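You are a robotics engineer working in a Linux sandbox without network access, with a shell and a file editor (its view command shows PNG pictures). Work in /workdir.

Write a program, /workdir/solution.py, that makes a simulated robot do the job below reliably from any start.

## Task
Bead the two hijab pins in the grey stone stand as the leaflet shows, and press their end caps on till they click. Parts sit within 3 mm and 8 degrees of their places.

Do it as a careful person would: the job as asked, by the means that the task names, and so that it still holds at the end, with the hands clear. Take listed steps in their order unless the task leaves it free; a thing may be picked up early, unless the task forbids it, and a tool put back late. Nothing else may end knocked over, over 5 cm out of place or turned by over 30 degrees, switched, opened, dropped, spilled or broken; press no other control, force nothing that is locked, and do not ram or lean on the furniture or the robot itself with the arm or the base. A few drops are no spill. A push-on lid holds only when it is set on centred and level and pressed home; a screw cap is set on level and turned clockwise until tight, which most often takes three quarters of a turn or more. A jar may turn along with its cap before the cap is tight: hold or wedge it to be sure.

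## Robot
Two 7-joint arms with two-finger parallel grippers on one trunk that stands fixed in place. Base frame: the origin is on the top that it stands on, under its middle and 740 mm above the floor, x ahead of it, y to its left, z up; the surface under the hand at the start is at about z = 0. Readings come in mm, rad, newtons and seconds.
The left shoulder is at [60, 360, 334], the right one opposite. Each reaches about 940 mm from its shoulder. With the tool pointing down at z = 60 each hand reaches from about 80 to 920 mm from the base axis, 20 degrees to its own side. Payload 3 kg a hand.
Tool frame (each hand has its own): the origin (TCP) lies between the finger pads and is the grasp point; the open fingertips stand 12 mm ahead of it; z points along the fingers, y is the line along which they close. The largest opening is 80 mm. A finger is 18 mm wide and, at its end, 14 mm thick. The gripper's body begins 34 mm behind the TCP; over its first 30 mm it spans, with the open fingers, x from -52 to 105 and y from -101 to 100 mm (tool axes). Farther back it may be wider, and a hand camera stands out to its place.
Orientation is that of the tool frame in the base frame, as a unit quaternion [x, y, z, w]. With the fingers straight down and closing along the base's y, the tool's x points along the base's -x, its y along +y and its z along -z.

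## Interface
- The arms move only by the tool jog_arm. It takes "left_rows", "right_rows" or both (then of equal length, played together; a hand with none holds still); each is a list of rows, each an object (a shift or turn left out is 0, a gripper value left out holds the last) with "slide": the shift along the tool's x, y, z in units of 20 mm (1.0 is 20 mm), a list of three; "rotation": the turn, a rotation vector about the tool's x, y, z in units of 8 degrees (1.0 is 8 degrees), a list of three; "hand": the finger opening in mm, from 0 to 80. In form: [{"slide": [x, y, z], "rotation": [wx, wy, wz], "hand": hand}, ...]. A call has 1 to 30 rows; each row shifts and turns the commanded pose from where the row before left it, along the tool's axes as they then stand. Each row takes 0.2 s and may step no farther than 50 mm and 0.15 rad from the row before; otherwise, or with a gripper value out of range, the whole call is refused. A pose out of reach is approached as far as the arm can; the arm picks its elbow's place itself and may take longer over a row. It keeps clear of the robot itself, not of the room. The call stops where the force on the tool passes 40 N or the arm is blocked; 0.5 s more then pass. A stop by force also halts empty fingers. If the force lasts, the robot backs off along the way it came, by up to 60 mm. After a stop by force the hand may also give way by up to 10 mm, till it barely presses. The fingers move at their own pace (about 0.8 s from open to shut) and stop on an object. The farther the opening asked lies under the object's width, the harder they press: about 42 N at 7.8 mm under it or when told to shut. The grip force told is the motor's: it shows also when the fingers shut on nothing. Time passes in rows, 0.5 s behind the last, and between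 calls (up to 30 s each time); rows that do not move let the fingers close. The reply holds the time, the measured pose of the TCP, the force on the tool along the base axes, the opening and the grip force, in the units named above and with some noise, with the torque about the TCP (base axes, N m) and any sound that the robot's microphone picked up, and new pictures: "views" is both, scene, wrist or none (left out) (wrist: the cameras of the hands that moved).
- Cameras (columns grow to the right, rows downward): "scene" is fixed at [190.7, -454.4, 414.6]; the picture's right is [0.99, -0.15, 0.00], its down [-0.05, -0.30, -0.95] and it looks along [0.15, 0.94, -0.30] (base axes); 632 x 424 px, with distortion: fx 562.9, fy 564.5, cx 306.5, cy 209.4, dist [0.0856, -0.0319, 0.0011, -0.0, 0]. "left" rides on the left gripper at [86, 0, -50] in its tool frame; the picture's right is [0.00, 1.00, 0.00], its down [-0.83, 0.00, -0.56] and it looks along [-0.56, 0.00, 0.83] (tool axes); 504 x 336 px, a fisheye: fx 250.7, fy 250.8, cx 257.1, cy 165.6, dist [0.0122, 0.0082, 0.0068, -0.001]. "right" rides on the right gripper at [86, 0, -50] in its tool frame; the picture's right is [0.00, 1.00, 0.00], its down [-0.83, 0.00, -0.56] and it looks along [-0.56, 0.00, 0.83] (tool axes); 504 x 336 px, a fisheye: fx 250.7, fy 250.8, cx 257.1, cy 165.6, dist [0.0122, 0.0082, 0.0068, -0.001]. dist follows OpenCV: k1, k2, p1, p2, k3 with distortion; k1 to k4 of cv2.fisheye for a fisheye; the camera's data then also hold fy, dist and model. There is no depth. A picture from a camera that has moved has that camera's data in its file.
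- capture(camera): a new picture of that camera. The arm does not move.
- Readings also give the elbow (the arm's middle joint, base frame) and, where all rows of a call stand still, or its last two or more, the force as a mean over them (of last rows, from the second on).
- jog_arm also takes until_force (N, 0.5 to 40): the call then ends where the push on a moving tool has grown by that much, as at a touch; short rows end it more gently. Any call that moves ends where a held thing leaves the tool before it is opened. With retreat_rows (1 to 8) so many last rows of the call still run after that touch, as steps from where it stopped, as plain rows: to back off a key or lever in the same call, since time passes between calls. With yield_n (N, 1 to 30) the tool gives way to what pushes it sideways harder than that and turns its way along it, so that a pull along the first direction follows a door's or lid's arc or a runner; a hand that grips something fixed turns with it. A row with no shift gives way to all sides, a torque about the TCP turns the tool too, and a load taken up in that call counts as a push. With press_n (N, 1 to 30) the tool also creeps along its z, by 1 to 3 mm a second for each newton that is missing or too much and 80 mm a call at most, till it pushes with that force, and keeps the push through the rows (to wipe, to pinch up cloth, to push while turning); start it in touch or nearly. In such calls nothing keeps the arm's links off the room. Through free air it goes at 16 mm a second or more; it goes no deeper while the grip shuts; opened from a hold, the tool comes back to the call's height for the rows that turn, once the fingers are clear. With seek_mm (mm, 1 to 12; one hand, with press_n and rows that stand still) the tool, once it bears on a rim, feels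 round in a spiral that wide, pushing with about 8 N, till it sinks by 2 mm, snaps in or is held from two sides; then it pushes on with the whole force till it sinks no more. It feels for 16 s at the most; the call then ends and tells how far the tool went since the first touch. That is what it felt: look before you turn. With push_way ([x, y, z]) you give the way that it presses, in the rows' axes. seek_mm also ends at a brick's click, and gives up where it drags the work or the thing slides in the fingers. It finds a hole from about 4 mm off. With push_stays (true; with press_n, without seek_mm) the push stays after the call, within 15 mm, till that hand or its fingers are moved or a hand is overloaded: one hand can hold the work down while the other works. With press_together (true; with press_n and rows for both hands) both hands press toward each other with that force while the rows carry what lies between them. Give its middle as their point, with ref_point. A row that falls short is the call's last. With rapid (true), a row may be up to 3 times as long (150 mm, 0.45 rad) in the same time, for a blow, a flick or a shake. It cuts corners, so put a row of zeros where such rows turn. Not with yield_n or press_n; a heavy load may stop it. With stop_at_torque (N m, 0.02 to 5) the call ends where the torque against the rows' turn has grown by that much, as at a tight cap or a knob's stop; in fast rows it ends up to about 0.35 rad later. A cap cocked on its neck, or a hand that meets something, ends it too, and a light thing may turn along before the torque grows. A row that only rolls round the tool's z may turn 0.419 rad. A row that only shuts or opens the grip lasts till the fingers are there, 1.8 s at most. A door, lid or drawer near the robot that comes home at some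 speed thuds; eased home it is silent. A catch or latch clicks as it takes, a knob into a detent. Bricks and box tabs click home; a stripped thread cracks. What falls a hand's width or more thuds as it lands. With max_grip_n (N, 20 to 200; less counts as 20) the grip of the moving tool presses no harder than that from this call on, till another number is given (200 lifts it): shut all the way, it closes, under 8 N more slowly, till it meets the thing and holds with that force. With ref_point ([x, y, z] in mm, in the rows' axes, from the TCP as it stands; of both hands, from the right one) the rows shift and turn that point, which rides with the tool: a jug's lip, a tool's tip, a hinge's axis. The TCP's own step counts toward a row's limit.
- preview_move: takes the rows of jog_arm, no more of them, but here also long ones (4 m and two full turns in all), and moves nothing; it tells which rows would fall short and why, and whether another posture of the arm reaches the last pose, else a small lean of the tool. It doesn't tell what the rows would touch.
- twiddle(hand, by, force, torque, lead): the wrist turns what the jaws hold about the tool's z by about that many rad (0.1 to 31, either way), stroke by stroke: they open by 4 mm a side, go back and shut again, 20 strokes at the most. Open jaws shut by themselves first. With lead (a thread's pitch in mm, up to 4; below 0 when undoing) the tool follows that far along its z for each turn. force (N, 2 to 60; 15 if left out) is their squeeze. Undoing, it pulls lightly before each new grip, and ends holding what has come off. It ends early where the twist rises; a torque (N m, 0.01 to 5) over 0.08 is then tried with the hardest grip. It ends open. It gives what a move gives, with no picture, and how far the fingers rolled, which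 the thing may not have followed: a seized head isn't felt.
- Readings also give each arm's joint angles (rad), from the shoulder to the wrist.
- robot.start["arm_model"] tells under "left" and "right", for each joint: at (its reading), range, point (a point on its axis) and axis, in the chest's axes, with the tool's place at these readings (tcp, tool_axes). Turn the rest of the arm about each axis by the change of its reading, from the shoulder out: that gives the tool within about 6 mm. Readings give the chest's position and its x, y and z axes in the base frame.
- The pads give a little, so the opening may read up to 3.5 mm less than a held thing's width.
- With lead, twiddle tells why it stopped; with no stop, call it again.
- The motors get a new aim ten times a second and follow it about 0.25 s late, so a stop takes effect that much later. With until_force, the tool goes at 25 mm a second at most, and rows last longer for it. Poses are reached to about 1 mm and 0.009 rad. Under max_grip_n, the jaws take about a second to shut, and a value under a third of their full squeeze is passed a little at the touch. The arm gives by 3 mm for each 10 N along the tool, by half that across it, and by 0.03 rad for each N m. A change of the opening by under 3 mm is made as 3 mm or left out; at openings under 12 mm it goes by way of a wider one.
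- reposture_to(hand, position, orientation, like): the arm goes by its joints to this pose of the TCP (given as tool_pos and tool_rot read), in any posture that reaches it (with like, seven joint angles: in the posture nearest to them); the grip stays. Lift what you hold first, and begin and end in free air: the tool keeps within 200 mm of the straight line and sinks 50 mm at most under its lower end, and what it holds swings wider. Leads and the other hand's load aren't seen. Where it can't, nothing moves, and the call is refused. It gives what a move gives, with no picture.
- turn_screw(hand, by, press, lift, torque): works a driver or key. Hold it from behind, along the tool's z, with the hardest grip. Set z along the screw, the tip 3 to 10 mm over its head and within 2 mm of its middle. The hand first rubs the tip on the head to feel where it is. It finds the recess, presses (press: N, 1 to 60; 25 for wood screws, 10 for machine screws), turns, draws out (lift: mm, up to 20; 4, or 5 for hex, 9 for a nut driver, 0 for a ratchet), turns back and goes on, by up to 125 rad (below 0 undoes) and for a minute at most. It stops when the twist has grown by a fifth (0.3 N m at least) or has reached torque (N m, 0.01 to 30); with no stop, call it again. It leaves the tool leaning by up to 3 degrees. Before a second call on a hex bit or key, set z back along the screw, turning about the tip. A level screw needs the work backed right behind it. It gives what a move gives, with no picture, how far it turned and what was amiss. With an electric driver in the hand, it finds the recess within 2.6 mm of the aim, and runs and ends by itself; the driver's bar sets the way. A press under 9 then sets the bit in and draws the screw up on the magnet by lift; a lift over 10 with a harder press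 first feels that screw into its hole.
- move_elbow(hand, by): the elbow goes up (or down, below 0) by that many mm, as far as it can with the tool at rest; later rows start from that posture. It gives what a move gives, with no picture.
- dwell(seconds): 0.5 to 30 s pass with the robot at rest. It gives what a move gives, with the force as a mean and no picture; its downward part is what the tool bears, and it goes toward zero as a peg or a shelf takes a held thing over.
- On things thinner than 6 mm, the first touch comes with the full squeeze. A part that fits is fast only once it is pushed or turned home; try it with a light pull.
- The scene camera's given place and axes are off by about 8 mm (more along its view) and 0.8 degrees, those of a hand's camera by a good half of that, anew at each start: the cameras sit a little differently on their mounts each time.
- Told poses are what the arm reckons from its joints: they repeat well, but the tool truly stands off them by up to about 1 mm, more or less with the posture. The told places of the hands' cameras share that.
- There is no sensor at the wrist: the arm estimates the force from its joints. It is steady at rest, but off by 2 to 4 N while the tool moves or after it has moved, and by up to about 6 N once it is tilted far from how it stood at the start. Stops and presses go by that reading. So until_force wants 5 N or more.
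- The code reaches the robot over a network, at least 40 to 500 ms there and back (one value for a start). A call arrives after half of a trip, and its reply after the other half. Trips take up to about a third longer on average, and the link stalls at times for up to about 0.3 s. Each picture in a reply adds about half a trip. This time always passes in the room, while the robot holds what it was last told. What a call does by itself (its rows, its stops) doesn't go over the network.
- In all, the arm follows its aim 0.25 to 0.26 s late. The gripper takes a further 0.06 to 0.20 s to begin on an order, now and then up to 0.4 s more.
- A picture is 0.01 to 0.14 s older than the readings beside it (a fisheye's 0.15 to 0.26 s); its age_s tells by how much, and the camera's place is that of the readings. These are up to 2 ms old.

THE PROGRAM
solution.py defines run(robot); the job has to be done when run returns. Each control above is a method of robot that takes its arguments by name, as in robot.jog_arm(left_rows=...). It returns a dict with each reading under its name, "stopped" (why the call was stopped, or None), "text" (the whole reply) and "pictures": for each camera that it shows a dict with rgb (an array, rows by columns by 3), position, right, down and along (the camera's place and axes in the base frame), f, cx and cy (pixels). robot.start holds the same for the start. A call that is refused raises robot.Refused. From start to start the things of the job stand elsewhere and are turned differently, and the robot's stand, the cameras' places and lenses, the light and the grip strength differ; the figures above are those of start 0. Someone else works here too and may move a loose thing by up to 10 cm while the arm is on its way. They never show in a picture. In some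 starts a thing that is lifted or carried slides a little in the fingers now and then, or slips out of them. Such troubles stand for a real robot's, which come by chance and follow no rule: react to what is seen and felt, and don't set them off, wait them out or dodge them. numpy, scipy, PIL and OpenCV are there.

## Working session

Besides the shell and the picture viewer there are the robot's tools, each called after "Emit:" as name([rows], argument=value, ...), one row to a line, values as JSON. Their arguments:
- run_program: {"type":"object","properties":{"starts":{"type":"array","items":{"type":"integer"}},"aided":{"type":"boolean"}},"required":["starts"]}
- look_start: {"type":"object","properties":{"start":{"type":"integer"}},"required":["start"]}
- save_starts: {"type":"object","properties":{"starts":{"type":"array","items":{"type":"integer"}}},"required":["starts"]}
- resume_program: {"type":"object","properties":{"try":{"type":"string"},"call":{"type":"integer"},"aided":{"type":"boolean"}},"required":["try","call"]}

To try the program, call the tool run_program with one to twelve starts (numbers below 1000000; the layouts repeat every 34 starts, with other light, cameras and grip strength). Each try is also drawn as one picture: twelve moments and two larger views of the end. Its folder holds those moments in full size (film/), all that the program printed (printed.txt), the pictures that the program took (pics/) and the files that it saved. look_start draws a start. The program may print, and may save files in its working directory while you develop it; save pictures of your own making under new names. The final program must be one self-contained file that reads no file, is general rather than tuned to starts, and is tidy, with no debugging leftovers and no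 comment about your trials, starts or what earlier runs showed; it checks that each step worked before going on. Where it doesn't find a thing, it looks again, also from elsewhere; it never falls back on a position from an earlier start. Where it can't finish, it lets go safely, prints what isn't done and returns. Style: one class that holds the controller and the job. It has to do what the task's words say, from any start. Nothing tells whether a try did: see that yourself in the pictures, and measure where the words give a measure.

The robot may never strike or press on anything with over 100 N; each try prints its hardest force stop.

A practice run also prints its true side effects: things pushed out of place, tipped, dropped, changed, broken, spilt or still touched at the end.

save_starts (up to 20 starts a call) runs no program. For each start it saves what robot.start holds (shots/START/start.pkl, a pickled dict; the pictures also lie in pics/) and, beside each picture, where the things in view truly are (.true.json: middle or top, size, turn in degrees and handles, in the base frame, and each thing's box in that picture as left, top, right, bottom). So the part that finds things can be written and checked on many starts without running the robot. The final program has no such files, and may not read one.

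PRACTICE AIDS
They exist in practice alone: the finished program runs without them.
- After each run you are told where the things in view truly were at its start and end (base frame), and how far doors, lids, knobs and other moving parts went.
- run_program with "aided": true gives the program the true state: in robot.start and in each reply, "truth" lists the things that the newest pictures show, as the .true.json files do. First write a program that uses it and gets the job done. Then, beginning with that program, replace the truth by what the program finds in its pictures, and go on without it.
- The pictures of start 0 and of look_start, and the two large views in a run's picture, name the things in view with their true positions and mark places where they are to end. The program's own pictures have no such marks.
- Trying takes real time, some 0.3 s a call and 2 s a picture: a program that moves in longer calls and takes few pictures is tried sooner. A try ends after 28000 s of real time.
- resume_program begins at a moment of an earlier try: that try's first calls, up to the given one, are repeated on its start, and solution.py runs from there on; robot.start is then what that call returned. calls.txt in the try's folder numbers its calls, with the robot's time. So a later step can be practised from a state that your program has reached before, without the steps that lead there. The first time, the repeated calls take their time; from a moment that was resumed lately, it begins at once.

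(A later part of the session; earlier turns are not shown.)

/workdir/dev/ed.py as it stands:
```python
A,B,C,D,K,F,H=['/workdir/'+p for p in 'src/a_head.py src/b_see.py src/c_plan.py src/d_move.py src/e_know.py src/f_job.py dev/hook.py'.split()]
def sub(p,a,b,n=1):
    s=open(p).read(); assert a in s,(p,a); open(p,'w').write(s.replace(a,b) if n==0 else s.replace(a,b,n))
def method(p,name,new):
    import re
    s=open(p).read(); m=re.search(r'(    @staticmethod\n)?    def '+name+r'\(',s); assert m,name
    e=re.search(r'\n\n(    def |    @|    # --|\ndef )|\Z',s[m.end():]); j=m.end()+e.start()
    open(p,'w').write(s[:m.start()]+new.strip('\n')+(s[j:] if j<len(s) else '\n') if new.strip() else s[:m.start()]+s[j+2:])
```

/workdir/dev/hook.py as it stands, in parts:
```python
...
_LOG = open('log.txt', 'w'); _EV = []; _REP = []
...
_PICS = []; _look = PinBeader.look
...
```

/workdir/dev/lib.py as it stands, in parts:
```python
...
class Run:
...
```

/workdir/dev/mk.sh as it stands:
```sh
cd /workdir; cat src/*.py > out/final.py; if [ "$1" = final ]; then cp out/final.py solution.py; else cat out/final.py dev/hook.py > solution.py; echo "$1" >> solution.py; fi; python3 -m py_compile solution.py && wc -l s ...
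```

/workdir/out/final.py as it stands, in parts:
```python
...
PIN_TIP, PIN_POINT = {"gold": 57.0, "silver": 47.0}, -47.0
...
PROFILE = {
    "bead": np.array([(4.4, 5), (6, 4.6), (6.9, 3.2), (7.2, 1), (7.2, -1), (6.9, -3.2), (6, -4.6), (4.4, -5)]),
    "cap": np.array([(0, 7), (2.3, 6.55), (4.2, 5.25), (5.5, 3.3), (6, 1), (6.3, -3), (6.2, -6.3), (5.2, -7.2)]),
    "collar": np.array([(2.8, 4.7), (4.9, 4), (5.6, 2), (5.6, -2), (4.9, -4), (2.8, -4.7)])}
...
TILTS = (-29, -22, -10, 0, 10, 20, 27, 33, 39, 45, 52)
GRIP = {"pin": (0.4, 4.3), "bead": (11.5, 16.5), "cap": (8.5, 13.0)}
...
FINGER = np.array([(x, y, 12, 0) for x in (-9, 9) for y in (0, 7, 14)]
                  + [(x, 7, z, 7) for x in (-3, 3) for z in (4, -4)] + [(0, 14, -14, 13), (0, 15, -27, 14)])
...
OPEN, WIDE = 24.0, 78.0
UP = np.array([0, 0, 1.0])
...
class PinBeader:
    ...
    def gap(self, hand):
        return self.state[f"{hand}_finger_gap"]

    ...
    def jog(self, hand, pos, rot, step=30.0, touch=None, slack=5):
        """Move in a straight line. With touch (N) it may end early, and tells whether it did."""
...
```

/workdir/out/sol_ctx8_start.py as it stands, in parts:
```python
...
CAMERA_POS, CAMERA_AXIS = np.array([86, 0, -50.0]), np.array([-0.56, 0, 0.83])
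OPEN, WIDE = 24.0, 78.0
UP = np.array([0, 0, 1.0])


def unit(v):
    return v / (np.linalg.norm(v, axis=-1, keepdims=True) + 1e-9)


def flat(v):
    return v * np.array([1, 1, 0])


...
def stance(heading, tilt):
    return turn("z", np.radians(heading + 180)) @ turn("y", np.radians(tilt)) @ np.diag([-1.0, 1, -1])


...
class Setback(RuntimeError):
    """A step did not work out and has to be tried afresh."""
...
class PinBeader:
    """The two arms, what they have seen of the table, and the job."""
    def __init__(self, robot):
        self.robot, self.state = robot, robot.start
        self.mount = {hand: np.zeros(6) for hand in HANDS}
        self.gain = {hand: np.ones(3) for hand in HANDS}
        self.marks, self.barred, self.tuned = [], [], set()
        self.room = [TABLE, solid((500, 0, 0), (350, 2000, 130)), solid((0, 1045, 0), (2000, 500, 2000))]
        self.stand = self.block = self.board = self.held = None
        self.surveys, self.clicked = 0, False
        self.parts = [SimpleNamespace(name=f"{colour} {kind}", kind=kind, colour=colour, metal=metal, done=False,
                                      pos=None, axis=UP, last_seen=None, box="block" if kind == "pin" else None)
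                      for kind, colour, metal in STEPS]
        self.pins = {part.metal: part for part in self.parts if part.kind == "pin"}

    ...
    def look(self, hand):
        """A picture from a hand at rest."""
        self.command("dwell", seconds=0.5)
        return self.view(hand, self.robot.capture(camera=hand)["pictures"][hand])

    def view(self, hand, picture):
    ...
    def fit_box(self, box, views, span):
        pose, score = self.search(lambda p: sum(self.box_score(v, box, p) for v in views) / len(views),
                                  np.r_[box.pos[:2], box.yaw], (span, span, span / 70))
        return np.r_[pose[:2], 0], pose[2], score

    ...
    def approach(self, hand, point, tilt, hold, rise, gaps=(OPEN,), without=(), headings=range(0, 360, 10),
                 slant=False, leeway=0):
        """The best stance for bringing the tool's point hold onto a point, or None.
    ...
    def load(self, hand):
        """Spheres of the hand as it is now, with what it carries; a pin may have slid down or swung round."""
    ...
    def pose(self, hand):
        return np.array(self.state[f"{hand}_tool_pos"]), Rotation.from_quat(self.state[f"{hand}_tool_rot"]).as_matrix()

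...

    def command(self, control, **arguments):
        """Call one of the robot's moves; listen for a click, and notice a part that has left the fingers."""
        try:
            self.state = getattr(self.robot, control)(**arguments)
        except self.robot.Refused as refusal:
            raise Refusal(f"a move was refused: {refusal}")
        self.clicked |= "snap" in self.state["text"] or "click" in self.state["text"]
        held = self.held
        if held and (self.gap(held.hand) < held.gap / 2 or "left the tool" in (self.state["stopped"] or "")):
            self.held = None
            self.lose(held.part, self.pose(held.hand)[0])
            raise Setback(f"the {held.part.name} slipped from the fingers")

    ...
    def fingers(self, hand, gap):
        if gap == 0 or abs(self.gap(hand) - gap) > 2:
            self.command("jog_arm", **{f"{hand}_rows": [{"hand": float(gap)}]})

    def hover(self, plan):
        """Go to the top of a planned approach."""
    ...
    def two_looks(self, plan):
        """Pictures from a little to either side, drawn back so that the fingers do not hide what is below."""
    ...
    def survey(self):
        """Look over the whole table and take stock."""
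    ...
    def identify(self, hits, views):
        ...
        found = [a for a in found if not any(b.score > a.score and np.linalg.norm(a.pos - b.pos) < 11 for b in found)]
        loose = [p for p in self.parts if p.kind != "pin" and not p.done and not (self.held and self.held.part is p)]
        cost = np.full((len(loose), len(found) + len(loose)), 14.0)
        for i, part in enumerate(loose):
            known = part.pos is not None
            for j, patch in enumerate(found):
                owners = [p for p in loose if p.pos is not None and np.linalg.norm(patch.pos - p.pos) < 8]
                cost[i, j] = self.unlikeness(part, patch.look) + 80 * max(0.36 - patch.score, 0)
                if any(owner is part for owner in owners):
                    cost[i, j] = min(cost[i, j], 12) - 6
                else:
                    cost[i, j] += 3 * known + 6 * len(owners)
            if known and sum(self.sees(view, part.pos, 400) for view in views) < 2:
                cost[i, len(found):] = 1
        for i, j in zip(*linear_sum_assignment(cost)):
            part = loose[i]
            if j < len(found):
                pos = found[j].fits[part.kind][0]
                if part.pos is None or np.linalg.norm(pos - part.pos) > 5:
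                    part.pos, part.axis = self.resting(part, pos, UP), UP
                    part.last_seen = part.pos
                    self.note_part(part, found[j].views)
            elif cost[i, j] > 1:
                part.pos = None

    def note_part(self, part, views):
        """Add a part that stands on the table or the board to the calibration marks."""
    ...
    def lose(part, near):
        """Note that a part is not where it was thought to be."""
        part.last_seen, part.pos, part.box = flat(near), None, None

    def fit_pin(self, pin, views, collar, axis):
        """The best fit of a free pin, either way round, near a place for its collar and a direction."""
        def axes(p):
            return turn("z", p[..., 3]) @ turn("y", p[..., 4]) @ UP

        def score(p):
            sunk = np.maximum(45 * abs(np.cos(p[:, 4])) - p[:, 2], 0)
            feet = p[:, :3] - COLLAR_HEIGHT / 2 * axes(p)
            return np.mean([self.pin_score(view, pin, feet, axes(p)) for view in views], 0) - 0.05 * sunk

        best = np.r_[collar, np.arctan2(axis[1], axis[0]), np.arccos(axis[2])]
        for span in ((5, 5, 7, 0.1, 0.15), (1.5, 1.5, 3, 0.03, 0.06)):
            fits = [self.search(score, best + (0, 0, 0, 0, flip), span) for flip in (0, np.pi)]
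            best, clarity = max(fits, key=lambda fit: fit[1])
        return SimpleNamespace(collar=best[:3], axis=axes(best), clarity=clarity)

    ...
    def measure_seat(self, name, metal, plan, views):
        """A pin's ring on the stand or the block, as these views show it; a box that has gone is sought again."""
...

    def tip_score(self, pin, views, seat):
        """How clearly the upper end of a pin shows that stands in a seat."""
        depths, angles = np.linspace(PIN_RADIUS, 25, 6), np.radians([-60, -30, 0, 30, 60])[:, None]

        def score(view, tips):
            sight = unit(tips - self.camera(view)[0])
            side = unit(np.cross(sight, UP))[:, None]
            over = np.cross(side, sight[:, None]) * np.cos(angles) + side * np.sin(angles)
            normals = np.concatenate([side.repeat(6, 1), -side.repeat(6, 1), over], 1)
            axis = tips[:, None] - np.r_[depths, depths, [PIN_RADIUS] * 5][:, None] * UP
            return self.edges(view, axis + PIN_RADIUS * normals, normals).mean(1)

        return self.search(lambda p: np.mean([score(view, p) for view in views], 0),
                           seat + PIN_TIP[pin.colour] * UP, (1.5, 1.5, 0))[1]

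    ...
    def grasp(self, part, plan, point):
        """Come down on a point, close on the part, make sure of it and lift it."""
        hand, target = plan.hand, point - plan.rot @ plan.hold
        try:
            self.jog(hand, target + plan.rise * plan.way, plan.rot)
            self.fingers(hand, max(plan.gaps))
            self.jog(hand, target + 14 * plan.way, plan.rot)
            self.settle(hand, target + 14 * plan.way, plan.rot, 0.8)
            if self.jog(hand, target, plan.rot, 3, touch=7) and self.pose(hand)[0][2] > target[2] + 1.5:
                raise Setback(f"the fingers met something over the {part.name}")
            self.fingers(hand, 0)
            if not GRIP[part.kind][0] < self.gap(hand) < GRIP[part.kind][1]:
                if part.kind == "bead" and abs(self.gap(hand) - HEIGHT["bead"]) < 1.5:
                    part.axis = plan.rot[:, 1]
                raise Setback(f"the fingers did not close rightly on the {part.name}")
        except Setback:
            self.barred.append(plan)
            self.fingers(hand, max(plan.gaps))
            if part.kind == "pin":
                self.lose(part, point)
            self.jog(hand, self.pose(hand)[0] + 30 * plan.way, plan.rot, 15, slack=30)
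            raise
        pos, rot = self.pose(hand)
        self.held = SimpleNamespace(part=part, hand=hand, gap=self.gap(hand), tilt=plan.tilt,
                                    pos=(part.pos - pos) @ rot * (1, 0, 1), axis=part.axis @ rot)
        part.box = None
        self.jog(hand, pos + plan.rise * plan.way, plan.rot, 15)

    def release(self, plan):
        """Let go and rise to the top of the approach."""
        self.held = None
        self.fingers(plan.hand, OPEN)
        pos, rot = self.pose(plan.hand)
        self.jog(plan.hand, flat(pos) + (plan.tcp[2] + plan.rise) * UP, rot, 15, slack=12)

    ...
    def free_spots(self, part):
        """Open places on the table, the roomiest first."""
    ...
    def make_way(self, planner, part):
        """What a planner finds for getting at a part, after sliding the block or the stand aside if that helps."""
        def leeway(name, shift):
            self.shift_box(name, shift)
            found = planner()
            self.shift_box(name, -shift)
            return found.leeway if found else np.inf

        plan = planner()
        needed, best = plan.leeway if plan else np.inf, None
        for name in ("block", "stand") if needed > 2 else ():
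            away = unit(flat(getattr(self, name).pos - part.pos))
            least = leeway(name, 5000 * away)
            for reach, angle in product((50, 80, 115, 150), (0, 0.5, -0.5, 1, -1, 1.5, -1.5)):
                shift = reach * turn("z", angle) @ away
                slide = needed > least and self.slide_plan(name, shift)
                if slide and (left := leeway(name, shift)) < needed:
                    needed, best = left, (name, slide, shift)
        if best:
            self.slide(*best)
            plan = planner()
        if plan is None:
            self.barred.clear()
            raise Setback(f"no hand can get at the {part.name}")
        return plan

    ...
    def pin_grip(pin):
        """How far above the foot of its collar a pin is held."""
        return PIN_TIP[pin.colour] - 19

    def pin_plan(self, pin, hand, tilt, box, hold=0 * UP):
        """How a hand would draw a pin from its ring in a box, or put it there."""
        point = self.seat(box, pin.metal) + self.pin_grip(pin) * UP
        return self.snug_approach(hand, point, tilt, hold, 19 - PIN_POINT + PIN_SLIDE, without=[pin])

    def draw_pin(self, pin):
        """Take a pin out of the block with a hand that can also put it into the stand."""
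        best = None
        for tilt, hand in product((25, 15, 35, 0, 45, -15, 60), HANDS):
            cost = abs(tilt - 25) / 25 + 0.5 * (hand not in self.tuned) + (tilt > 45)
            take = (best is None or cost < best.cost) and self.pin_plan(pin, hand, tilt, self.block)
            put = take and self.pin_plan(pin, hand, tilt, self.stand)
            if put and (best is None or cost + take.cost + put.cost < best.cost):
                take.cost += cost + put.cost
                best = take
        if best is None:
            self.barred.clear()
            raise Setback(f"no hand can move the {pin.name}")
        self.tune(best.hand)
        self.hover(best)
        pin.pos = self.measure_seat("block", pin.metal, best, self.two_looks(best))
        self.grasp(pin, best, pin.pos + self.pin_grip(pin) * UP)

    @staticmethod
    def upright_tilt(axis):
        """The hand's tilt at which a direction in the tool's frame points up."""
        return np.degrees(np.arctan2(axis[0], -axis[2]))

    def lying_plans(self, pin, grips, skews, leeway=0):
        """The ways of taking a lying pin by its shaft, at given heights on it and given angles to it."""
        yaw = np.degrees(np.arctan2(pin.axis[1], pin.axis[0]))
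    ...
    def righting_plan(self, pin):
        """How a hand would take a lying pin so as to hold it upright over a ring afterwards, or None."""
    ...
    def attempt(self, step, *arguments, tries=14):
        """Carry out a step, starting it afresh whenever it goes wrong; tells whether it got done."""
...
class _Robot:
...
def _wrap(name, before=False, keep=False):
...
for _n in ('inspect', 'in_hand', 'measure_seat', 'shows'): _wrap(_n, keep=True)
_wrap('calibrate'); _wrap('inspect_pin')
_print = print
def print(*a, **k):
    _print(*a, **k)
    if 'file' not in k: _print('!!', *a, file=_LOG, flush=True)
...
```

```bash
cd /workdir/dev; cat > e1.py <<'E'
from ed import *
sub(F,'''            self.fingers(hand, 0)
            if not GRIP[part.kind][0]''','''            force = self.force(hand)
            self.fingers(hand, 0)
            if part.box and np.linalg.norm(self.force(hand) - force) > 4.5:
                raise Setback(f"the fingers wedged the {part.name} in the {part.box}")
            if not GRIP[part.kind][0]''')
sub(D,'''    def command(self''','''    def force(self, hand):
        return np.array(self.state[f"{hand}_wrist_force"])

    def command(self''')
sub(F,'''        self.hover(best)
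        pin.pos = self.measure_seat("block", pin.metal, best, self.two_looks(best))
        self.grasp(pin, best, pin.pos + self.pin_grip(pin) * UP)
''','''        self.hover(best)
        before = self.look(best.hand)
        pin.pos = self.measure_seat("block", pin.metal, best, self.two_looks(best))
        self.grasp(pin, best, pin.pos + self.pin_grip(pin) * UP)
        if not self.has_stayed(self.block, before, self.look(best.hand)):
            self.barred.append(best)
            self.jog(best.hand, pin.pos + self.pin_grip(pin) * UP, best.rot, 4, touch=6)
            self.lose(pin, pin.pos)
            self.release(best)
            raise Setback(f"the block came up with the {pin.name}")
''')
sub(K,'''    def tip_score(self''','''    def has_stayed(self, box, before, after):
        """Whether a box shows in its place about as well in one view as in an earlier one from the same side."""
        return self.fit_box(box, [after], 4)[2] > 0.6 * self.fit_box(box, [before], 4)[2]

    def tip_score(self''')
method(F,'lay_pin','''
    def laying_plan(self, pin):
        """How to lay the pin in hand on the open table: as level as can be, and if possible to be righted from there."""
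        held, fallback = self.held, None
        tilt = min(range(TILTS[0], TILTS[-1] + 1), key=lambda t: abs(stance(0, t)[2] @ held.axis))
        lowest = np.r_[FINGER[:6, :3], held.pos + np.outer((PIN_POINT, PIN_TIP[pin.colour]), held.axis)] - held.pos
        height = max(1.2 - (lowest @ stance(0, tilt)[2]).min(), PROFILE["collar"][:, 0].max())
        for spot, heading in product(self.free_spots(pin)[:12:3], (180, 225, 135, 270, 90, 315, 45, 0)):
            plan = self.approach(held.hand, spot + height * UP, tilt, held.pos, 50, without=[pin], headings=[heading])
            pin.pos, pin.axis = spot + 5.6 * UP, unit(flat(stance(heading, tilt) @ held.axis))
            if plan and self.righting_plan(pin):
                return plan
            fallback = fallback or plan
        self.barred.clear()
        return fallback

    def lay_pin(self, pin):
        plan = self.laying_plan(pin)
        if plan is None:
            raise Setback(f"there is no room to lay the {pin.name} down")
        self.hover(plan)
        self.jog(plan.hand, plan.tcp, plan.rot, 4, touch=5)
        self.lose(pin, plan.point)
        self.release(plan)
''')
sub(K,'''    def fit_pin(self''','''    def doubt(self, part):
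        """Distrust the place where a part seemed to be, so that it is looked for again."""
        part.decoys.append(part.pos)
        self.lose(part, part.pos)

    def fit_pin(self''')
sub(K,'''                if any(owner is part''','''                cost[i, j] += 3 * sum(np.linalg.norm(patch.pos - place) < 10 for place in part.decoys)
                if any(owner is part''')
sub(F,'''            part.pos = None
            return False
        shift''','''            self.doubt(part)
            return False
        shift''')
sub(F,'''            self.barred.clear()
            raise Setback(f"no hand can get at the {part.name}")''','''            self.barred.clear()
            self.doubt(part)
            raise Setback(f"no hand can get at the {part.name}")''')
sub(A,'''pos=None, axis=UP, last_seen=None, box="block" if kind == "pin" else None)''','''pos=None, axis=UP, last_seen=None, decoys=[],
                                      box="block" if kind == "pin" else None)''')
sub(H,"_wrap('calibrate');","""_hs = PinBeader.has_stayed
def _hs2(s, box, a, b): print('   stayed', [round(s.fit_box(box, [v], 4)[2], 2) for v in (a, b)], file=_LOG); return _hs(s, box, a, b)
PinBeader.has_stayed = _hs2
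_wrap('calibrate');""")
E
python e1.py; cd ..; sh dev/mk.sh; cat > /tmp/exp.txt <<'E'
def run(robot):
    b = PinBeader(_Robot(robot))
    pics, _, _, gain, snap, _ = _pk.load(open('/workdir/runs/036_start200/log.pkl', 'rb')); b.gain = gain; cache = {}
    _PICS.extend(pics); b.robot.n = 90
    class U(_pk.Unpickler):
        def persistent_load(s, i):
            if i not in cache: cache[i] = b.view(*pics[i][:2]); cache[i].idx = i
            return cache[i]
    vars(b).update(U(_io.BytesIO(snap[78])).load())
    for p in b.parts: p.decoys = []
    pin = b.pins['silver']; pin.pos = np.array([306.74, 130.52, 50]); pos, rot = b.pose('right')
    best = b.pin_plan(pin, 'right', 25, b.block); best.rot = rot
    b.held = SimpleNamespace(part=pin, hand='right', gap=2.4, tilt=25, pos=np.array([0,0,-28.]) @ rot, axis=UP @ rot); pin.box = None
    before = b.view(*[p for p in pics if p[3] < 86][-1][:2])
    print(b.has_stayed(b.block, before, b.look('right')), [(t['name'],t['centre'],t['tilt']) for t in b.robot.truth if t['name'] in('wooden block','hijab pin')])
    b.barred.append(best)
    b.jog(best.hand, pin.pos + b.pin_grip(pin) * UP, best.rot, 4, touch=6)
    b.lose(pin, pin.pos); b.release(best)
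    print(b.attempt(b.seat_pin, pin)); _LOG.flush()
E
sh dev/mk.sh "$(cat /tmp/exp.txt)"
```

```text
1907 solution.py
1925 solution.py
```

Emit:
resume_program(try="036_start200", call=90, aided=true)

```text
start 200: the program ran to its end; ended at 199 s after 46 calls; force stops 0; side effects: none; picture: runs/038_start200/film.png
truly, at the start (base frame, mm): pin stand middle [241.0, 264.0, 26.0], turned 26.0 degrees; hijab pin middle [259.0, 131.0, 55.0], turned -88.0 degrees; bead middle [454.0, 250.0, 10.0], turned -111.0 degrees; bead middle [349.0, 70.0, 5.0], turned -57.0 degrees; bead middle [359.0, 374.0, 10.0], turned 26.0 degrees; bead middle [387.0, 140.0, 5.0], turned -92.0 degrees; hijab pin middle [307.0, 132.0, 50.0], turned -88.0 degrees; bead middle [286.0, 49.0, 5.0], turned 88.0 degrees; bead middle [95.0, 225.0, 5.0], turned -150.0 degrees; bead middle [475.0, 122.0, 5.0], turned -37.0 degrees; end cap middle [293.0, 461.0, 7.0], turned -75.0 degrees; end cap middle [317.0, 410.0, 7.0], turned -55.0 degrees; leaflet middle [616.0, 213.0, 133.0], turned -91.0 degrees; rolled hijab middle [387.0, -50.0, 46.0], turned -115.0 degrees; bead board middle [408.0, 340.0, 3.0], turned -92.0 degrees; rolled hijab middle [387.0, -130.0, 46.0], turned 44.0 degrees
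truly, at the end (base frame, mm): pin stand middle [241.0, 264.0, 26.0], turned 26.0 degrees; hijab pin middle [215.0, 251.0, 57.0], turned 130.0 degrees; bead middle [454.0, 250.0, 10.0], turned -111.0 degrees; bead middle [349.0, 70.0, 5.0], turned -57.0 degrees; bead middle [359.0, 374.0, 10.0], turned 26.0 degrees; bead middle [387.0, 140.0, 5.0], turned -92.0 degrees; hijab pin middle [266.0, 276.0, 52.0], turned -82.0 degrees; bead middle [286.0, 49.0, 5.0], turned 88.0 degrees; bead middle [95.0, 225.0, 5.0], turned -150.0 degrees; bead middle [475.0, 122.0, 5.0], turned -37.0 degrees; end cap middle [293.0, 461.0, 7.0], turned -75.0 degrees; end cap middle [317.0, 410.0, 7.0], turned -55.0 degrees; wooden block middle [288.0, 145.0, 25.0], turned -41.0 degrees; bead board middle [408.0, 340.0, 3.0], turned -92.0 degrees; rolled hijab middle [227.0, -50.0, 46.0], turned 111.0 degrees; rolled hijab middle [307.0, -50.0, 46.0], turned 178.0 degrees
False [('hijab pin', [215.0, 251.0, 57.0], 0), ('hijab pin', [307.0, 131.0, 140.0], 1), ('wooden block', [287.0, 142.0, 90.0], 5)]
True
```

```bash
cd /workdir; cut -c1-200 runs/038_start200/log.txt | head -70
```

```text
   stayed [0.93, 0.29]
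!! False [('hijab pin', [215.0, 251.0, 57.0], 0), ('hijab pin', [307.0, 131.0, 140.0], 1), ('wooden block', [287.0, 142.0, 90.0], 5)]
    .93 jog r [306.4 129.4  80.1] F [0.7, 0.8, 0.0] g 2.4 6
    .94 jog r [306.  130.2  80. ] F [0.2, -0.1, 0.1] g 24.5 
    .95 jog r [306.  129.6 169.7] F [0.2, -0.2, -0.4] g 24.5 
[95 150s] > seat_pin <silver pin None >
[95 150s] > hunt_pin <silver pin None >
[95 150s] > hover <r t30 h225 c0.0 p[307. 131.  50.] y0>
    .96 rep r [332.7 156.7 158.5] F [0.5, -1.1, 0.6] g 24.5 
[98 153s] > hover <r t15 h270 c0.1 p[307. 131.  50.] y0>
    .99 rep r [306.3 138.9 165.3] F [0.9, 0.8, 0.1] g 24.5 
[101 156s] > hover <r t40 h180 c0.2 p[307. 131.  50.] y0>
    .102 rep r [360.9 131.  150.2] F [0.9, 0.8, 1.8] g 24.5 
[104]   shows <silver pin [306.8 131.   50. ] > -> True 
[104]   shows <silver pin [306.8 131.   50. ] > -> True 
[104]   shows <silver pin [306.8 131.   50. ] > -> True 
[104 160s] > tune right
[104 160s] > hover <r t25 h200 c0.8 p[307. 131.  78.] y0>
    .105 rep r [306.4 130.3 169.3] F [1.1, 1.3, -1.1] g 24.5 
    .108 jog r [314.9 157.1 168.8] F [0.1, -0.8, 0.7] g 24.5 
    .111 jog r [330.3 115.5 169. ] F [0.4, 1.5, 0.3] g 24.5 
[113]   measure_seat block -> [306.2  128.66  50.  ]  TRUE [307.0, 130.0, 50.0] tilt 0
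[113 168s] > grasp <silver pin [306.2 128.7  50. ] > <r t25 h200 c0.8 p[307. 131.  78.] y0> [306.2  128.66  78.  ]
    .114 jog r [305.9 127.8 169. ] F [1.2, 0.9, 1.0] g 24.5 
    .115 jog r [306.3 129.1  92.1] F [-0.2, 0.7, 1.8] g 24.5 
    .116 jog r [306.1 128.8  77.7] F [0.5, 0.9, 2.6] g 24.5 7
    .117 jog r [306.  128.8  77.9] F [-0.1, 1.4, 1.5] g 2.4 
    .118 jog r [305.7 128.7 168.5] F [0.1, 1.6, 0.7] g 2.4 
   stayed [0.47, 0.48]
[120 177s] > plant_pin <silver pin [306.2 128.7  50. ] > stand
[120 177s] > hover <r t25 h210 c0.4 p[266. 276.  80.] y-0>
    .121 rep r [265.4 274.9 170.9] F [0.9, -0.5, 0.5] g 2.4 
    .122 jog r [269.3 302.3 170.8] F [-0.3, -0.7, 0.0] g 2.4 
    .125 jog r [291.2 264.6 170.6] F [-0.8, 1.8, 1.2] g 2.4 
[127]   measure_seat stand -> [265.7  275.33  52.  ]  TRUE [292.0, 265.0, 143.0] tilt 1
[127 184s] > lower_onto <r t25 h210 c0.4 p[266. 276.  80.] y-0> [-31.78   0.04  67.82] [265.7  275.33  52.  ] 2.60 12
    .128 jog r [265.8 275.2 170.6] F [0.9, 0.7, 0.8] g 2.4 
    .129 jog r [265.7 275.5 130.7] F [0.8, 1.0, 0.8] g 2.4 7
    .130 jog r [265.7 275.4 114.6] F [0.6, 1.1, 1.7] g 2.4 5
    .131 jog r [265.7 275.2  86. ] F [0.6, 1.4, 1.1] g 2.4 9
    .132 jog r [265.4 275.4  79.8] F [-0.3, 0.3, 1.3] g 2.4 5 stopped in row 6 (right hand): the force on the tool changed by as much as was asked; the commanded pose now l
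    .133 jog r [265.4 275.4  79.7] F [-0.1, 0.3, 1.1] g 24.5 
    .134 jog r [266.2 274.8 170.6] F [0.8, 1.0, -0.3] g 24.5 
[136]   shows <silver pin [265.9 275.6  52. ] > -> True 
!! True
```

```bash
cd /workdir/dev; cat > e2.py <<'E'
from ed import *
sub(F,'''            self.release(best)
            raise Setback(f"the block came''','''            self.release(best)
            self.survey()
            raise Setback(f"the block came''')
E
python e2.py; cat > t2.py <<'E'
from lib import *
r=Run('036_start207')
for x in r.rep:
    if x[0] in (427,428,429): print(x[0],x[1],x[2])
E
OMP_NUM_THREADS=1 python t2.py | cut -c1-700; sed -n 426,432p ../runs/036_start207/calls.txt
```

```text
427 jog_arm {'left_rows': [{'hand': 0.0}]}
428 jog_arm {'left_rows': [{'slide': [0.4037994224877819, 0.0037738263783904714, -0.5717794895175935], 'rotation': [0.012878751051025301, -0.009585759340541409, 0.004060654608662651]}, {'slide': [0.4030355565573417, 0.002516426660680232, -0.5723250892171123], 'rotation': [0.012878751051025301, -0.009585759340541409, 0.004060654608662651]}, {'slide': [0.4022702495127774, 0.0012584822927224682, -0.5728674040118243], 'rotation': [0.012878751051025301, -0.009585759340541409, 0.004060654608662651]}]}
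429 reposture_to {'hand': 'left', 'position': [334.40109840993995, 463.36597752496857, 106.15409562723482], 'like': [-0.2085470519374977, -0.14619986945833482, 0.003936791352213271, 2.9734775063320806, -1.318697951108396, 0.6115319345932085, -0.5549294569664127], 'orientation': [0.6758983395251293, 0.6741421472871393, 0.21083796698278703, -0.21033580664457358]}
426 554.3 s jog_arm
427 555.9 s jog_arm
428 557.0 s jog_arm
429 558.2 s jog_arm
430 559.9 s reposture_to
431 561.2 s jog_arm
432 562.7 s reposture_to
```

```bash
cd /workdir; cat > solution.py <<'E'
import numpy as np
def run(robot):
    def truth(c):
        r=robot.capture(camera=c); print('   ',r.get('time_s'),[(t['centre'],t['tilt']) for t in r['truth'] if t['name']=='end cap'])
    r=robot.reposture_to(**{'hand': 'left', 'position': [334.40109840993995, 463.36597752496857, 106.15409562723482], 'like': [-0.2085470519374977, -0.14619986945833482, 0.003936791352213271, 2.9734775063320806, -1.318697951108396, 0.6115319345932085, -0.5549294569664127], 'orientation': [0.6758983395251293, 0.6741421472871393, 0.21083796698278703, -0.21033580664457358]})
    print(r['time_s'],r['left_finger_gap'],r['stopped'])
    for k in range(8): truth('left')
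E
```

```text
(no output)
```

Emit:
resume_program(try="036_start207", call=429, aided=true)

```text
start 207: the program ran to its end; ended at 562 s after 9 calls; force stops 0; side effects: silver pin end on the floor; picture: runs/039_start207/film.png
truly, at the start (base frame, mm): pin stand middle [244.0, 347.0, 26.0], turned -27.0 degrees; hijab pin middle [249.0, 190.0, 55.0], turned -98.0 degrees; bead middle [278.0, 74.0, 5.0], turned 124.0 degrees; bead middle [448.0, 67.0, 5.0], turned 119.0 degrees; bead middle [462.0, 371.0, 10.0], turned 134.0 degrees; bead middle [510.0, 132.0, 5.0], turned -60.0 degrees; hijab pin middle [296.0, 184.0, 50.0], turned -98.0 degrees; bead middle [396.0, 204.0, 10.0], turned -85.0 degrees; bead middle [475.0, 267.0, 10.0], turned 112.0 degrees; bead middle [421.0, 434.0, 5.0], turned -173.0 degrees; end cap middle [279.0, 470.0, 7.0], turned 108.0 degrees; end cap middle [336.0, 463.0, 7.0], turned -66.0 degrees; rolled hijab middle [387.0, -50.0, 46.0], turned -115.0 degrees; rolled hijab middle [387.0, -130.0, 46.0], turned 44.0 degrees; long divider middle [494.0, -195.0, 35.0], turned -90.0 degrees; leaflet middle [643.0, 276.0, 133.0], turned -89.0 degrees
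truly, at the end (base frame, mm): pin stand middle [244.0, 347.0, 26.0], turned -27.0 degrees; hijab pin middle [219.0, 359.0, 57.0], turned 32.0 degrees; bead middle [219.0, 359.0, 66.0], turned -19.0 degrees; bead middle [219.0, 359.0, 76.0], turned 23.0 degrees; bead middle [218.0, 360.0, 86.0], turned -160.0 degrees; bead middle [220.0, 359.0, 96.0], turned 169.0 degrees; hijab pin middle [269.0, 334.0, 52.0], turned -145.0 degrees; bead middle [269.0, 333.0, 66.0], turned -85.0 degrees; bead middle [270.0, 334.0, 76.0], turned -27.0 degrees; bead middle [270.0, 334.0, 86.0], turned -133.0 degrees; end cap middle [219.0, 359.0, 109.0], turned -161.0 degrees; bead board middle [439.0, 257.0, 3.0], turned -77.0 degrees; wooden block middle [272.0, 186.0, 25.0], turned -7.0 degrees; rolled hijab middle [307.0, -130.0, 46.0], turned -23.0 degrees; rolled hijab middle [387.0, -130.0, 46.0], turned 44.0 degrees; rolled hijab middle [227.0, -130.0, 46.0], turned -90.0 degrees
559.8 0.0 stopped (left hand): the held thing left the tool; the commanded pose is now the measured one
    None [([219.0, 359.0, 109.0], 0), ([428.0, 502.0, -652.0], 113)]
    None [([219.0, 359.0, 109.0], 0), ([453.0, 475.0, -724.0], 111)]
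    None [([219.0, 359.0, 109.0], 0), ([450.0, 425.0, -733.0], 104)]
    None [([219.0, 359.0, 109.0], 0), ([446.0, 418.0, -734.0], 89)]
    None [([219.0, 359.0, 109.0], 0), ([446.0, 418.0, -734.0], 90)]
    None [([219.0, 359.0, 109.0], 0), ([446.0, 417.0, -734.0], 90)]
    None [([219.0, 359.0, 109.0], 0), ([446.0, 417.0, -734.0], 90)]
    None [([219.0, 359.0, 109.0], 0), ([446.0, 417.0, -734.0], 90)]
```

```bash
cd /workdir; cat > solution.py <<'E'
import numpy as np
N=20
def run(robot):
    def truth(c):
        r=robot.capture(camera=c); print('   ',[(t['centre'],t['tilt']) for t in r['truth'] if t['name']=='end cap'][1:])
    r=robot.jog_arm(left_rows=[{'hand':0.0}],max_grip_n=N); print(r['time_s'],r['left_finger_gap'],r['left_grasp_force'])
    r=robot.jog_arm(**{'left_rows': [{'slide': [0.4037994224877819, 0.0037738263783904714, -0.5717794895175935], 'rotation': [0.012878751051025301, -0.009585759340541409, 0.004060654608662651]}]*3})
    print(r['time_s'],r['left_finger_gap'],r['left_grasp_force'],r['stopped'])
    r=robot.reposture_to(**{'hand': 'left', 'position': [334.40109840993995, 463.36597752496857, 106.15409562723482], 'like': [-0.2085470519374977, -0.14619986945833482, 0.003936791352213271, 2.9734775063320806, -1.318697951108396, 0.6115319345932085, -0.5549294569664127], 'orientation': [0.6758983395251293, 0.6741421472871393, 0.21083796698278703, -0.21033580664457358]})
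    print(r['time_s'],r['left_finger_gap'],r['stopped'])
    for k in range(3): truth('left')
E
```

```text
(no output)
```

Emit:
resume_program(try="036_start207", call=427, aided=true)

```text
start 207: the program ran to its end; ended at 561 s after 6 calls; force stops 0; side effects: none; picture: runs/040_start207/film.png
truly, at the start (base frame, mm): pin stand middle [244.0, 347.0, 26.0], turned -27.0 degrees; hijab pin middle [249.0, 190.0, 55.0], turned -98.0 degrees; bead middle [278.0, 74.0, 5.0], turned 124.0 degrees; bead middle [448.0, 67.0, 5.0], turned 119.0 degrees; bead middle [462.0, 371.0, 10.0], turned 134.0 degrees; bead middle [510.0, 132.0, 5.0], turned -60.0 degrees; hijab pin middle [296.0, 184.0, 50.0], turned -98.0 degrees; bead middle [396.0, 204.0, 10.0], turned -85.0 degrees; bead middle [475.0, 267.0, 10.0], turned 112.0 degrees; bead middle [421.0, 434.0, 5.0], turned -173.0 degrees; end cap middle [279.0, 470.0, 7.0], turned 108.0 degrees; end cap middle [336.0, 463.0, 7.0], turned -66.0 degrees; rolled hijab middle [387.0, -50.0, 46.0], turned -115.0 degrees; rolled hijab middle [387.0, -130.0, 46.0], turned 44.0 degrees; long divider middle [494.0, -195.0, 35.0], turned -90.0 degrees; leaflet middle [643.0, 276.0, 133.0], turned -89.0 degrees
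truly, at the end (base frame, mm): pin stand middle [244.0, 347.0, 26.0], turned -27.0 degrees; hijab pin middle [219.0, 359.0, 57.0], turned 32.0 degrees; bead middle [219.0, 359.0, 66.0], turned -19.0 degrees; bead middle [219.0, 359.0, 76.0], turned 23.0 degrees; bead middle [218.0, 360.0, 86.0], turned -160.0 degrees; bead middle [220.0, 359.0, 96.0], turned 169.0 degrees; hijab pin middle [269.0, 334.0, 52.0], turned -145.0 degrees; bead middle [269.0, 333.0, 66.0], turned -85.0 degrees; bead middle [270.0, 334.0, 76.0], turned -27.0 degrees; bead middle [270.0, 334.0, 86.0], turned -133.0 degrees; end cap middle [219.0, 359.0, 109.0], turned -161.0 degrees; end cap middle [347.0, 461.0, 6.0], turned -122.0 degrees; bead board middle [439.0, 257.0, 3.0], turned -77.0 degrees; wooden block middle [272.0, 186.0, 25.0], turned -7.0 degrees; rolled hijab middle [307.0, -130.0, 46.0], turned -23.0 degrees; rolled hijab middle [387.0, -130.0, 46.0], turned 44.0 degrees
557.4 11.9 16.9
559.2 11.9 17.3 None
560.7 0.0 stopped (left hand): the held thing left the tool; the commanded pose is now the measured one
    [([347.0, 461.0, 6.0], 90)]
    [([347.0, 461.0, 6.0], 90)]
    [([347.0, 461.0, 6.0], 90)]
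```

```bash
cd /workdir; cat > solution.py <<'E'
def run(robot):
    def j(t,rows,**k):
        r=robot.jog_arm(left_rows=rows,**k); print(t,r['time_s'],r['left_finger_gap'],r['left_grasp_force'],r['stopped'])
    j('gentle',[{'hand':0.0}],max_grip_n=20)
    j('firm',[{}],max_grip_n=200)
    j('wait',[{}])
    j('open',[{'hand':80.0}])
    j('gentle',[{'hand':0.0}],max_grip_n=20)
    j('wait',[{}])
    j('firm',[{'hand':0.0}],max_grip_n=200)
    j('wait',[{}])
    j('open',[{'hand':24.0}],max_grip_n=20)
    j('gentle',[{'hand':0.0}],max_grip_n=20)
    j('open',[{'hand':78.0}])
E
```

```text
(no output)
```

Emit:
resume_program(try="036_start207", call=427)

```text
start 207: the program ran to its end; ended at 572 s after 11 calls; force stops 0; side effects: none; picture: runs/041_start207/film.png
truly, at the start (base frame, mm): pin stand middle [244.0, 347.0, 26.0], turned -27.0 degrees; hijab pin middle [249.0, 190.0, 55.0], turned -98.0 degrees; bead middle [278.0, 74.0, 5.0], turned 124.0 degrees; bead middle [448.0, 67.0, 5.0], turned 119.0 degrees; bead middle [462.0, 371.0, 10.0], turned 134.0 degrees; bead middle [510.0, 132.0, 5.0], turned -60.0 degrees; hijab pin middle [296.0, 184.0, 50.0], turned -98.0 degrees; bead middle [396.0, 204.0, 10.0], turned -85.0 degrees; bead middle [475.0, 267.0, 10.0], turned 112.0 degrees; bead middle [421.0, 434.0, 5.0], turned -173.0 degrees; end cap middle [279.0, 470.0, 7.0], turned 108.0 degrees; end cap middle [336.0, 463.0, 7.0], turned -66.0 degrees; rolled hijab middle [387.0, -50.0, 46.0], turned -115.0 degrees; rolled hijab middle [387.0, -130.0, 46.0], turned 44.0 degrees; long divider middle [494.0, -195.0, 35.0], turned -90.0 degrees; leaflet middle [643.0, 276.0, 133.0], turned -89.0 degrees
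truly, at the end (base frame, mm): pin stand middle [244.0, 347.0, 26.0], turned -27.0 degrees; hijab pin middle [219.0, 359.0, 57.0], turned 32.0 degrees; bead middle [219.0, 359.0, 66.0], turned -19.0 degrees; bead middle [219.0, 359.0, 76.0], turned 23.0 degrees; bead middle [218.0, 360.0, 86.0], turned -160.0 degrees; bead middle [220.0, 359.0, 96.0], turned 169.0 degrees; hijab pin middle [269.0, 334.0, 52.0], turned -145.0 degrees; bead middle [269.0, 333.0, 66.0], turned -85.0 degrees; bead middle [270.0, 334.0, 76.0], turned -27.0 degrees; bead middle [270.0, 334.0, 86.0], turned -133.0 degrees; end cap middle [219.0, 359.0, 109.0], turned -161.0 degrees; end cap middle [337.0, 463.0, 7.0], turned -66.0 degrees; bead board middle [439.0, 257.0, 3.0], turned -77.0 degrees; wooden block middle [272.0, 186.0, 25.0], turned -7.0 degrees; rolled hijab middle [307.0, -130.0, 46.0], turned -23.0 degrees; rolled hijab middle [387.0, -130.0, 46.0], turned 44.0 degrees
gentle 557.4 11.9 16.9 None
firm 558.2 11.5 43.3 None
wait 559.1 11.5 42.7 None
open 560.5 79.9 0.1 None
gentle 565.0 11.9 17.3 None
wait 565.8 11.9 17.2 None
firm 567.2 11.5 42.3 None
wait 568.0 11.5 42.5 None
open 569.1 23.8 0.0 None
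gentle 570.7 11.9 16.9 None
open 572.2 78.1 0.1 None
```

```bash
cd /workdir/dev; cat > e3.py <<'E'
from ed import *
method(D,'fingers','''
    def fingers(self, hand, gap, squeeze=FIRM):
        if gap == 0 or abs(self.gap(hand) - gap) > 2:
            self.command("jog_arm", **{f"{hand}_rows": [{"hand": float(gap)}]}, max_grip_n=squeeze)

    def tighten(self, hand):
        self.command("jog_arm", **{f"{hand}_rows": [{}]}, max_grip_n=FIRM)
''')
sub(A,'''OPEN, WIDE = 24.0, 78.0
''','''OPEN, WIDE = 24.0, 78.0
# Limits on the grip, in N. Round things are carried gently, since a hard squeeze can flick them away.
GENTLE, FIRM = 20, 200
''')
sub(F,'''            self.fingers(hand, 0)
            if part.box and''','''            self.fingers(hand, 0, FIRM if part.kind == "pin" else GENTLE)
            if part.box and''')
sub(F,'''        self.hover(plan)
        views = self.two_looks(plan)
        tip =''','''        self.hover(plan)
        self.tighten(hand)
        views = self.two_looks(plan)
        tip =''')
E
python e3.py; cd ..; sh dev/mk.sh; cat dev/sum.py
```

```text
1914 solution.py
import sys,glob,re
for d in sorted(glob.glob('/workdir/runs/%s_*'%sys.argv[1])):
    L=open(d+'/log.txt').read().split('\n'); out=[]; n=None; cur=''
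    for l in L:
        m=re.match(r'\[\d+ \d+s\] > (seat_pin|fit_part) <(\w+) (\w)',l)
        if m: cur=m[2][:3]+m[3]; out.append(' '+cur)
        elif '> lower_onto' in l: m=re.search(r'<(\w) t(-?\d+)',l); out.append(f':{m[1]}{m[2]}'); n=0
        elif n is not None and re.search(r'g [\d.]+ 5 stopped',l): out.append('x')
        elif '> relay' in l: out.append('R')
        elif '> hunt' in l: out.append('H')
        elif l.startswith('!! Setback'): out.append('!'); n=None
        elif '> press_cap' in l: n=None
        elif 'REFUSED' in l: out.append('f')
        if 'snap' in l: out.append('S'+re.search(r', ([-\d.]+)\] g',l)[1].split('.')[0])
        if re.search(r'g [\d.]+ 8',l): n=None
        if 'thud' in l: out.append('T')
        if 'leant' in l or 'blocked' in l or 'passed its limit' in l: out.append('#')
    print(d.split('/')[-1],''.join(out))
```

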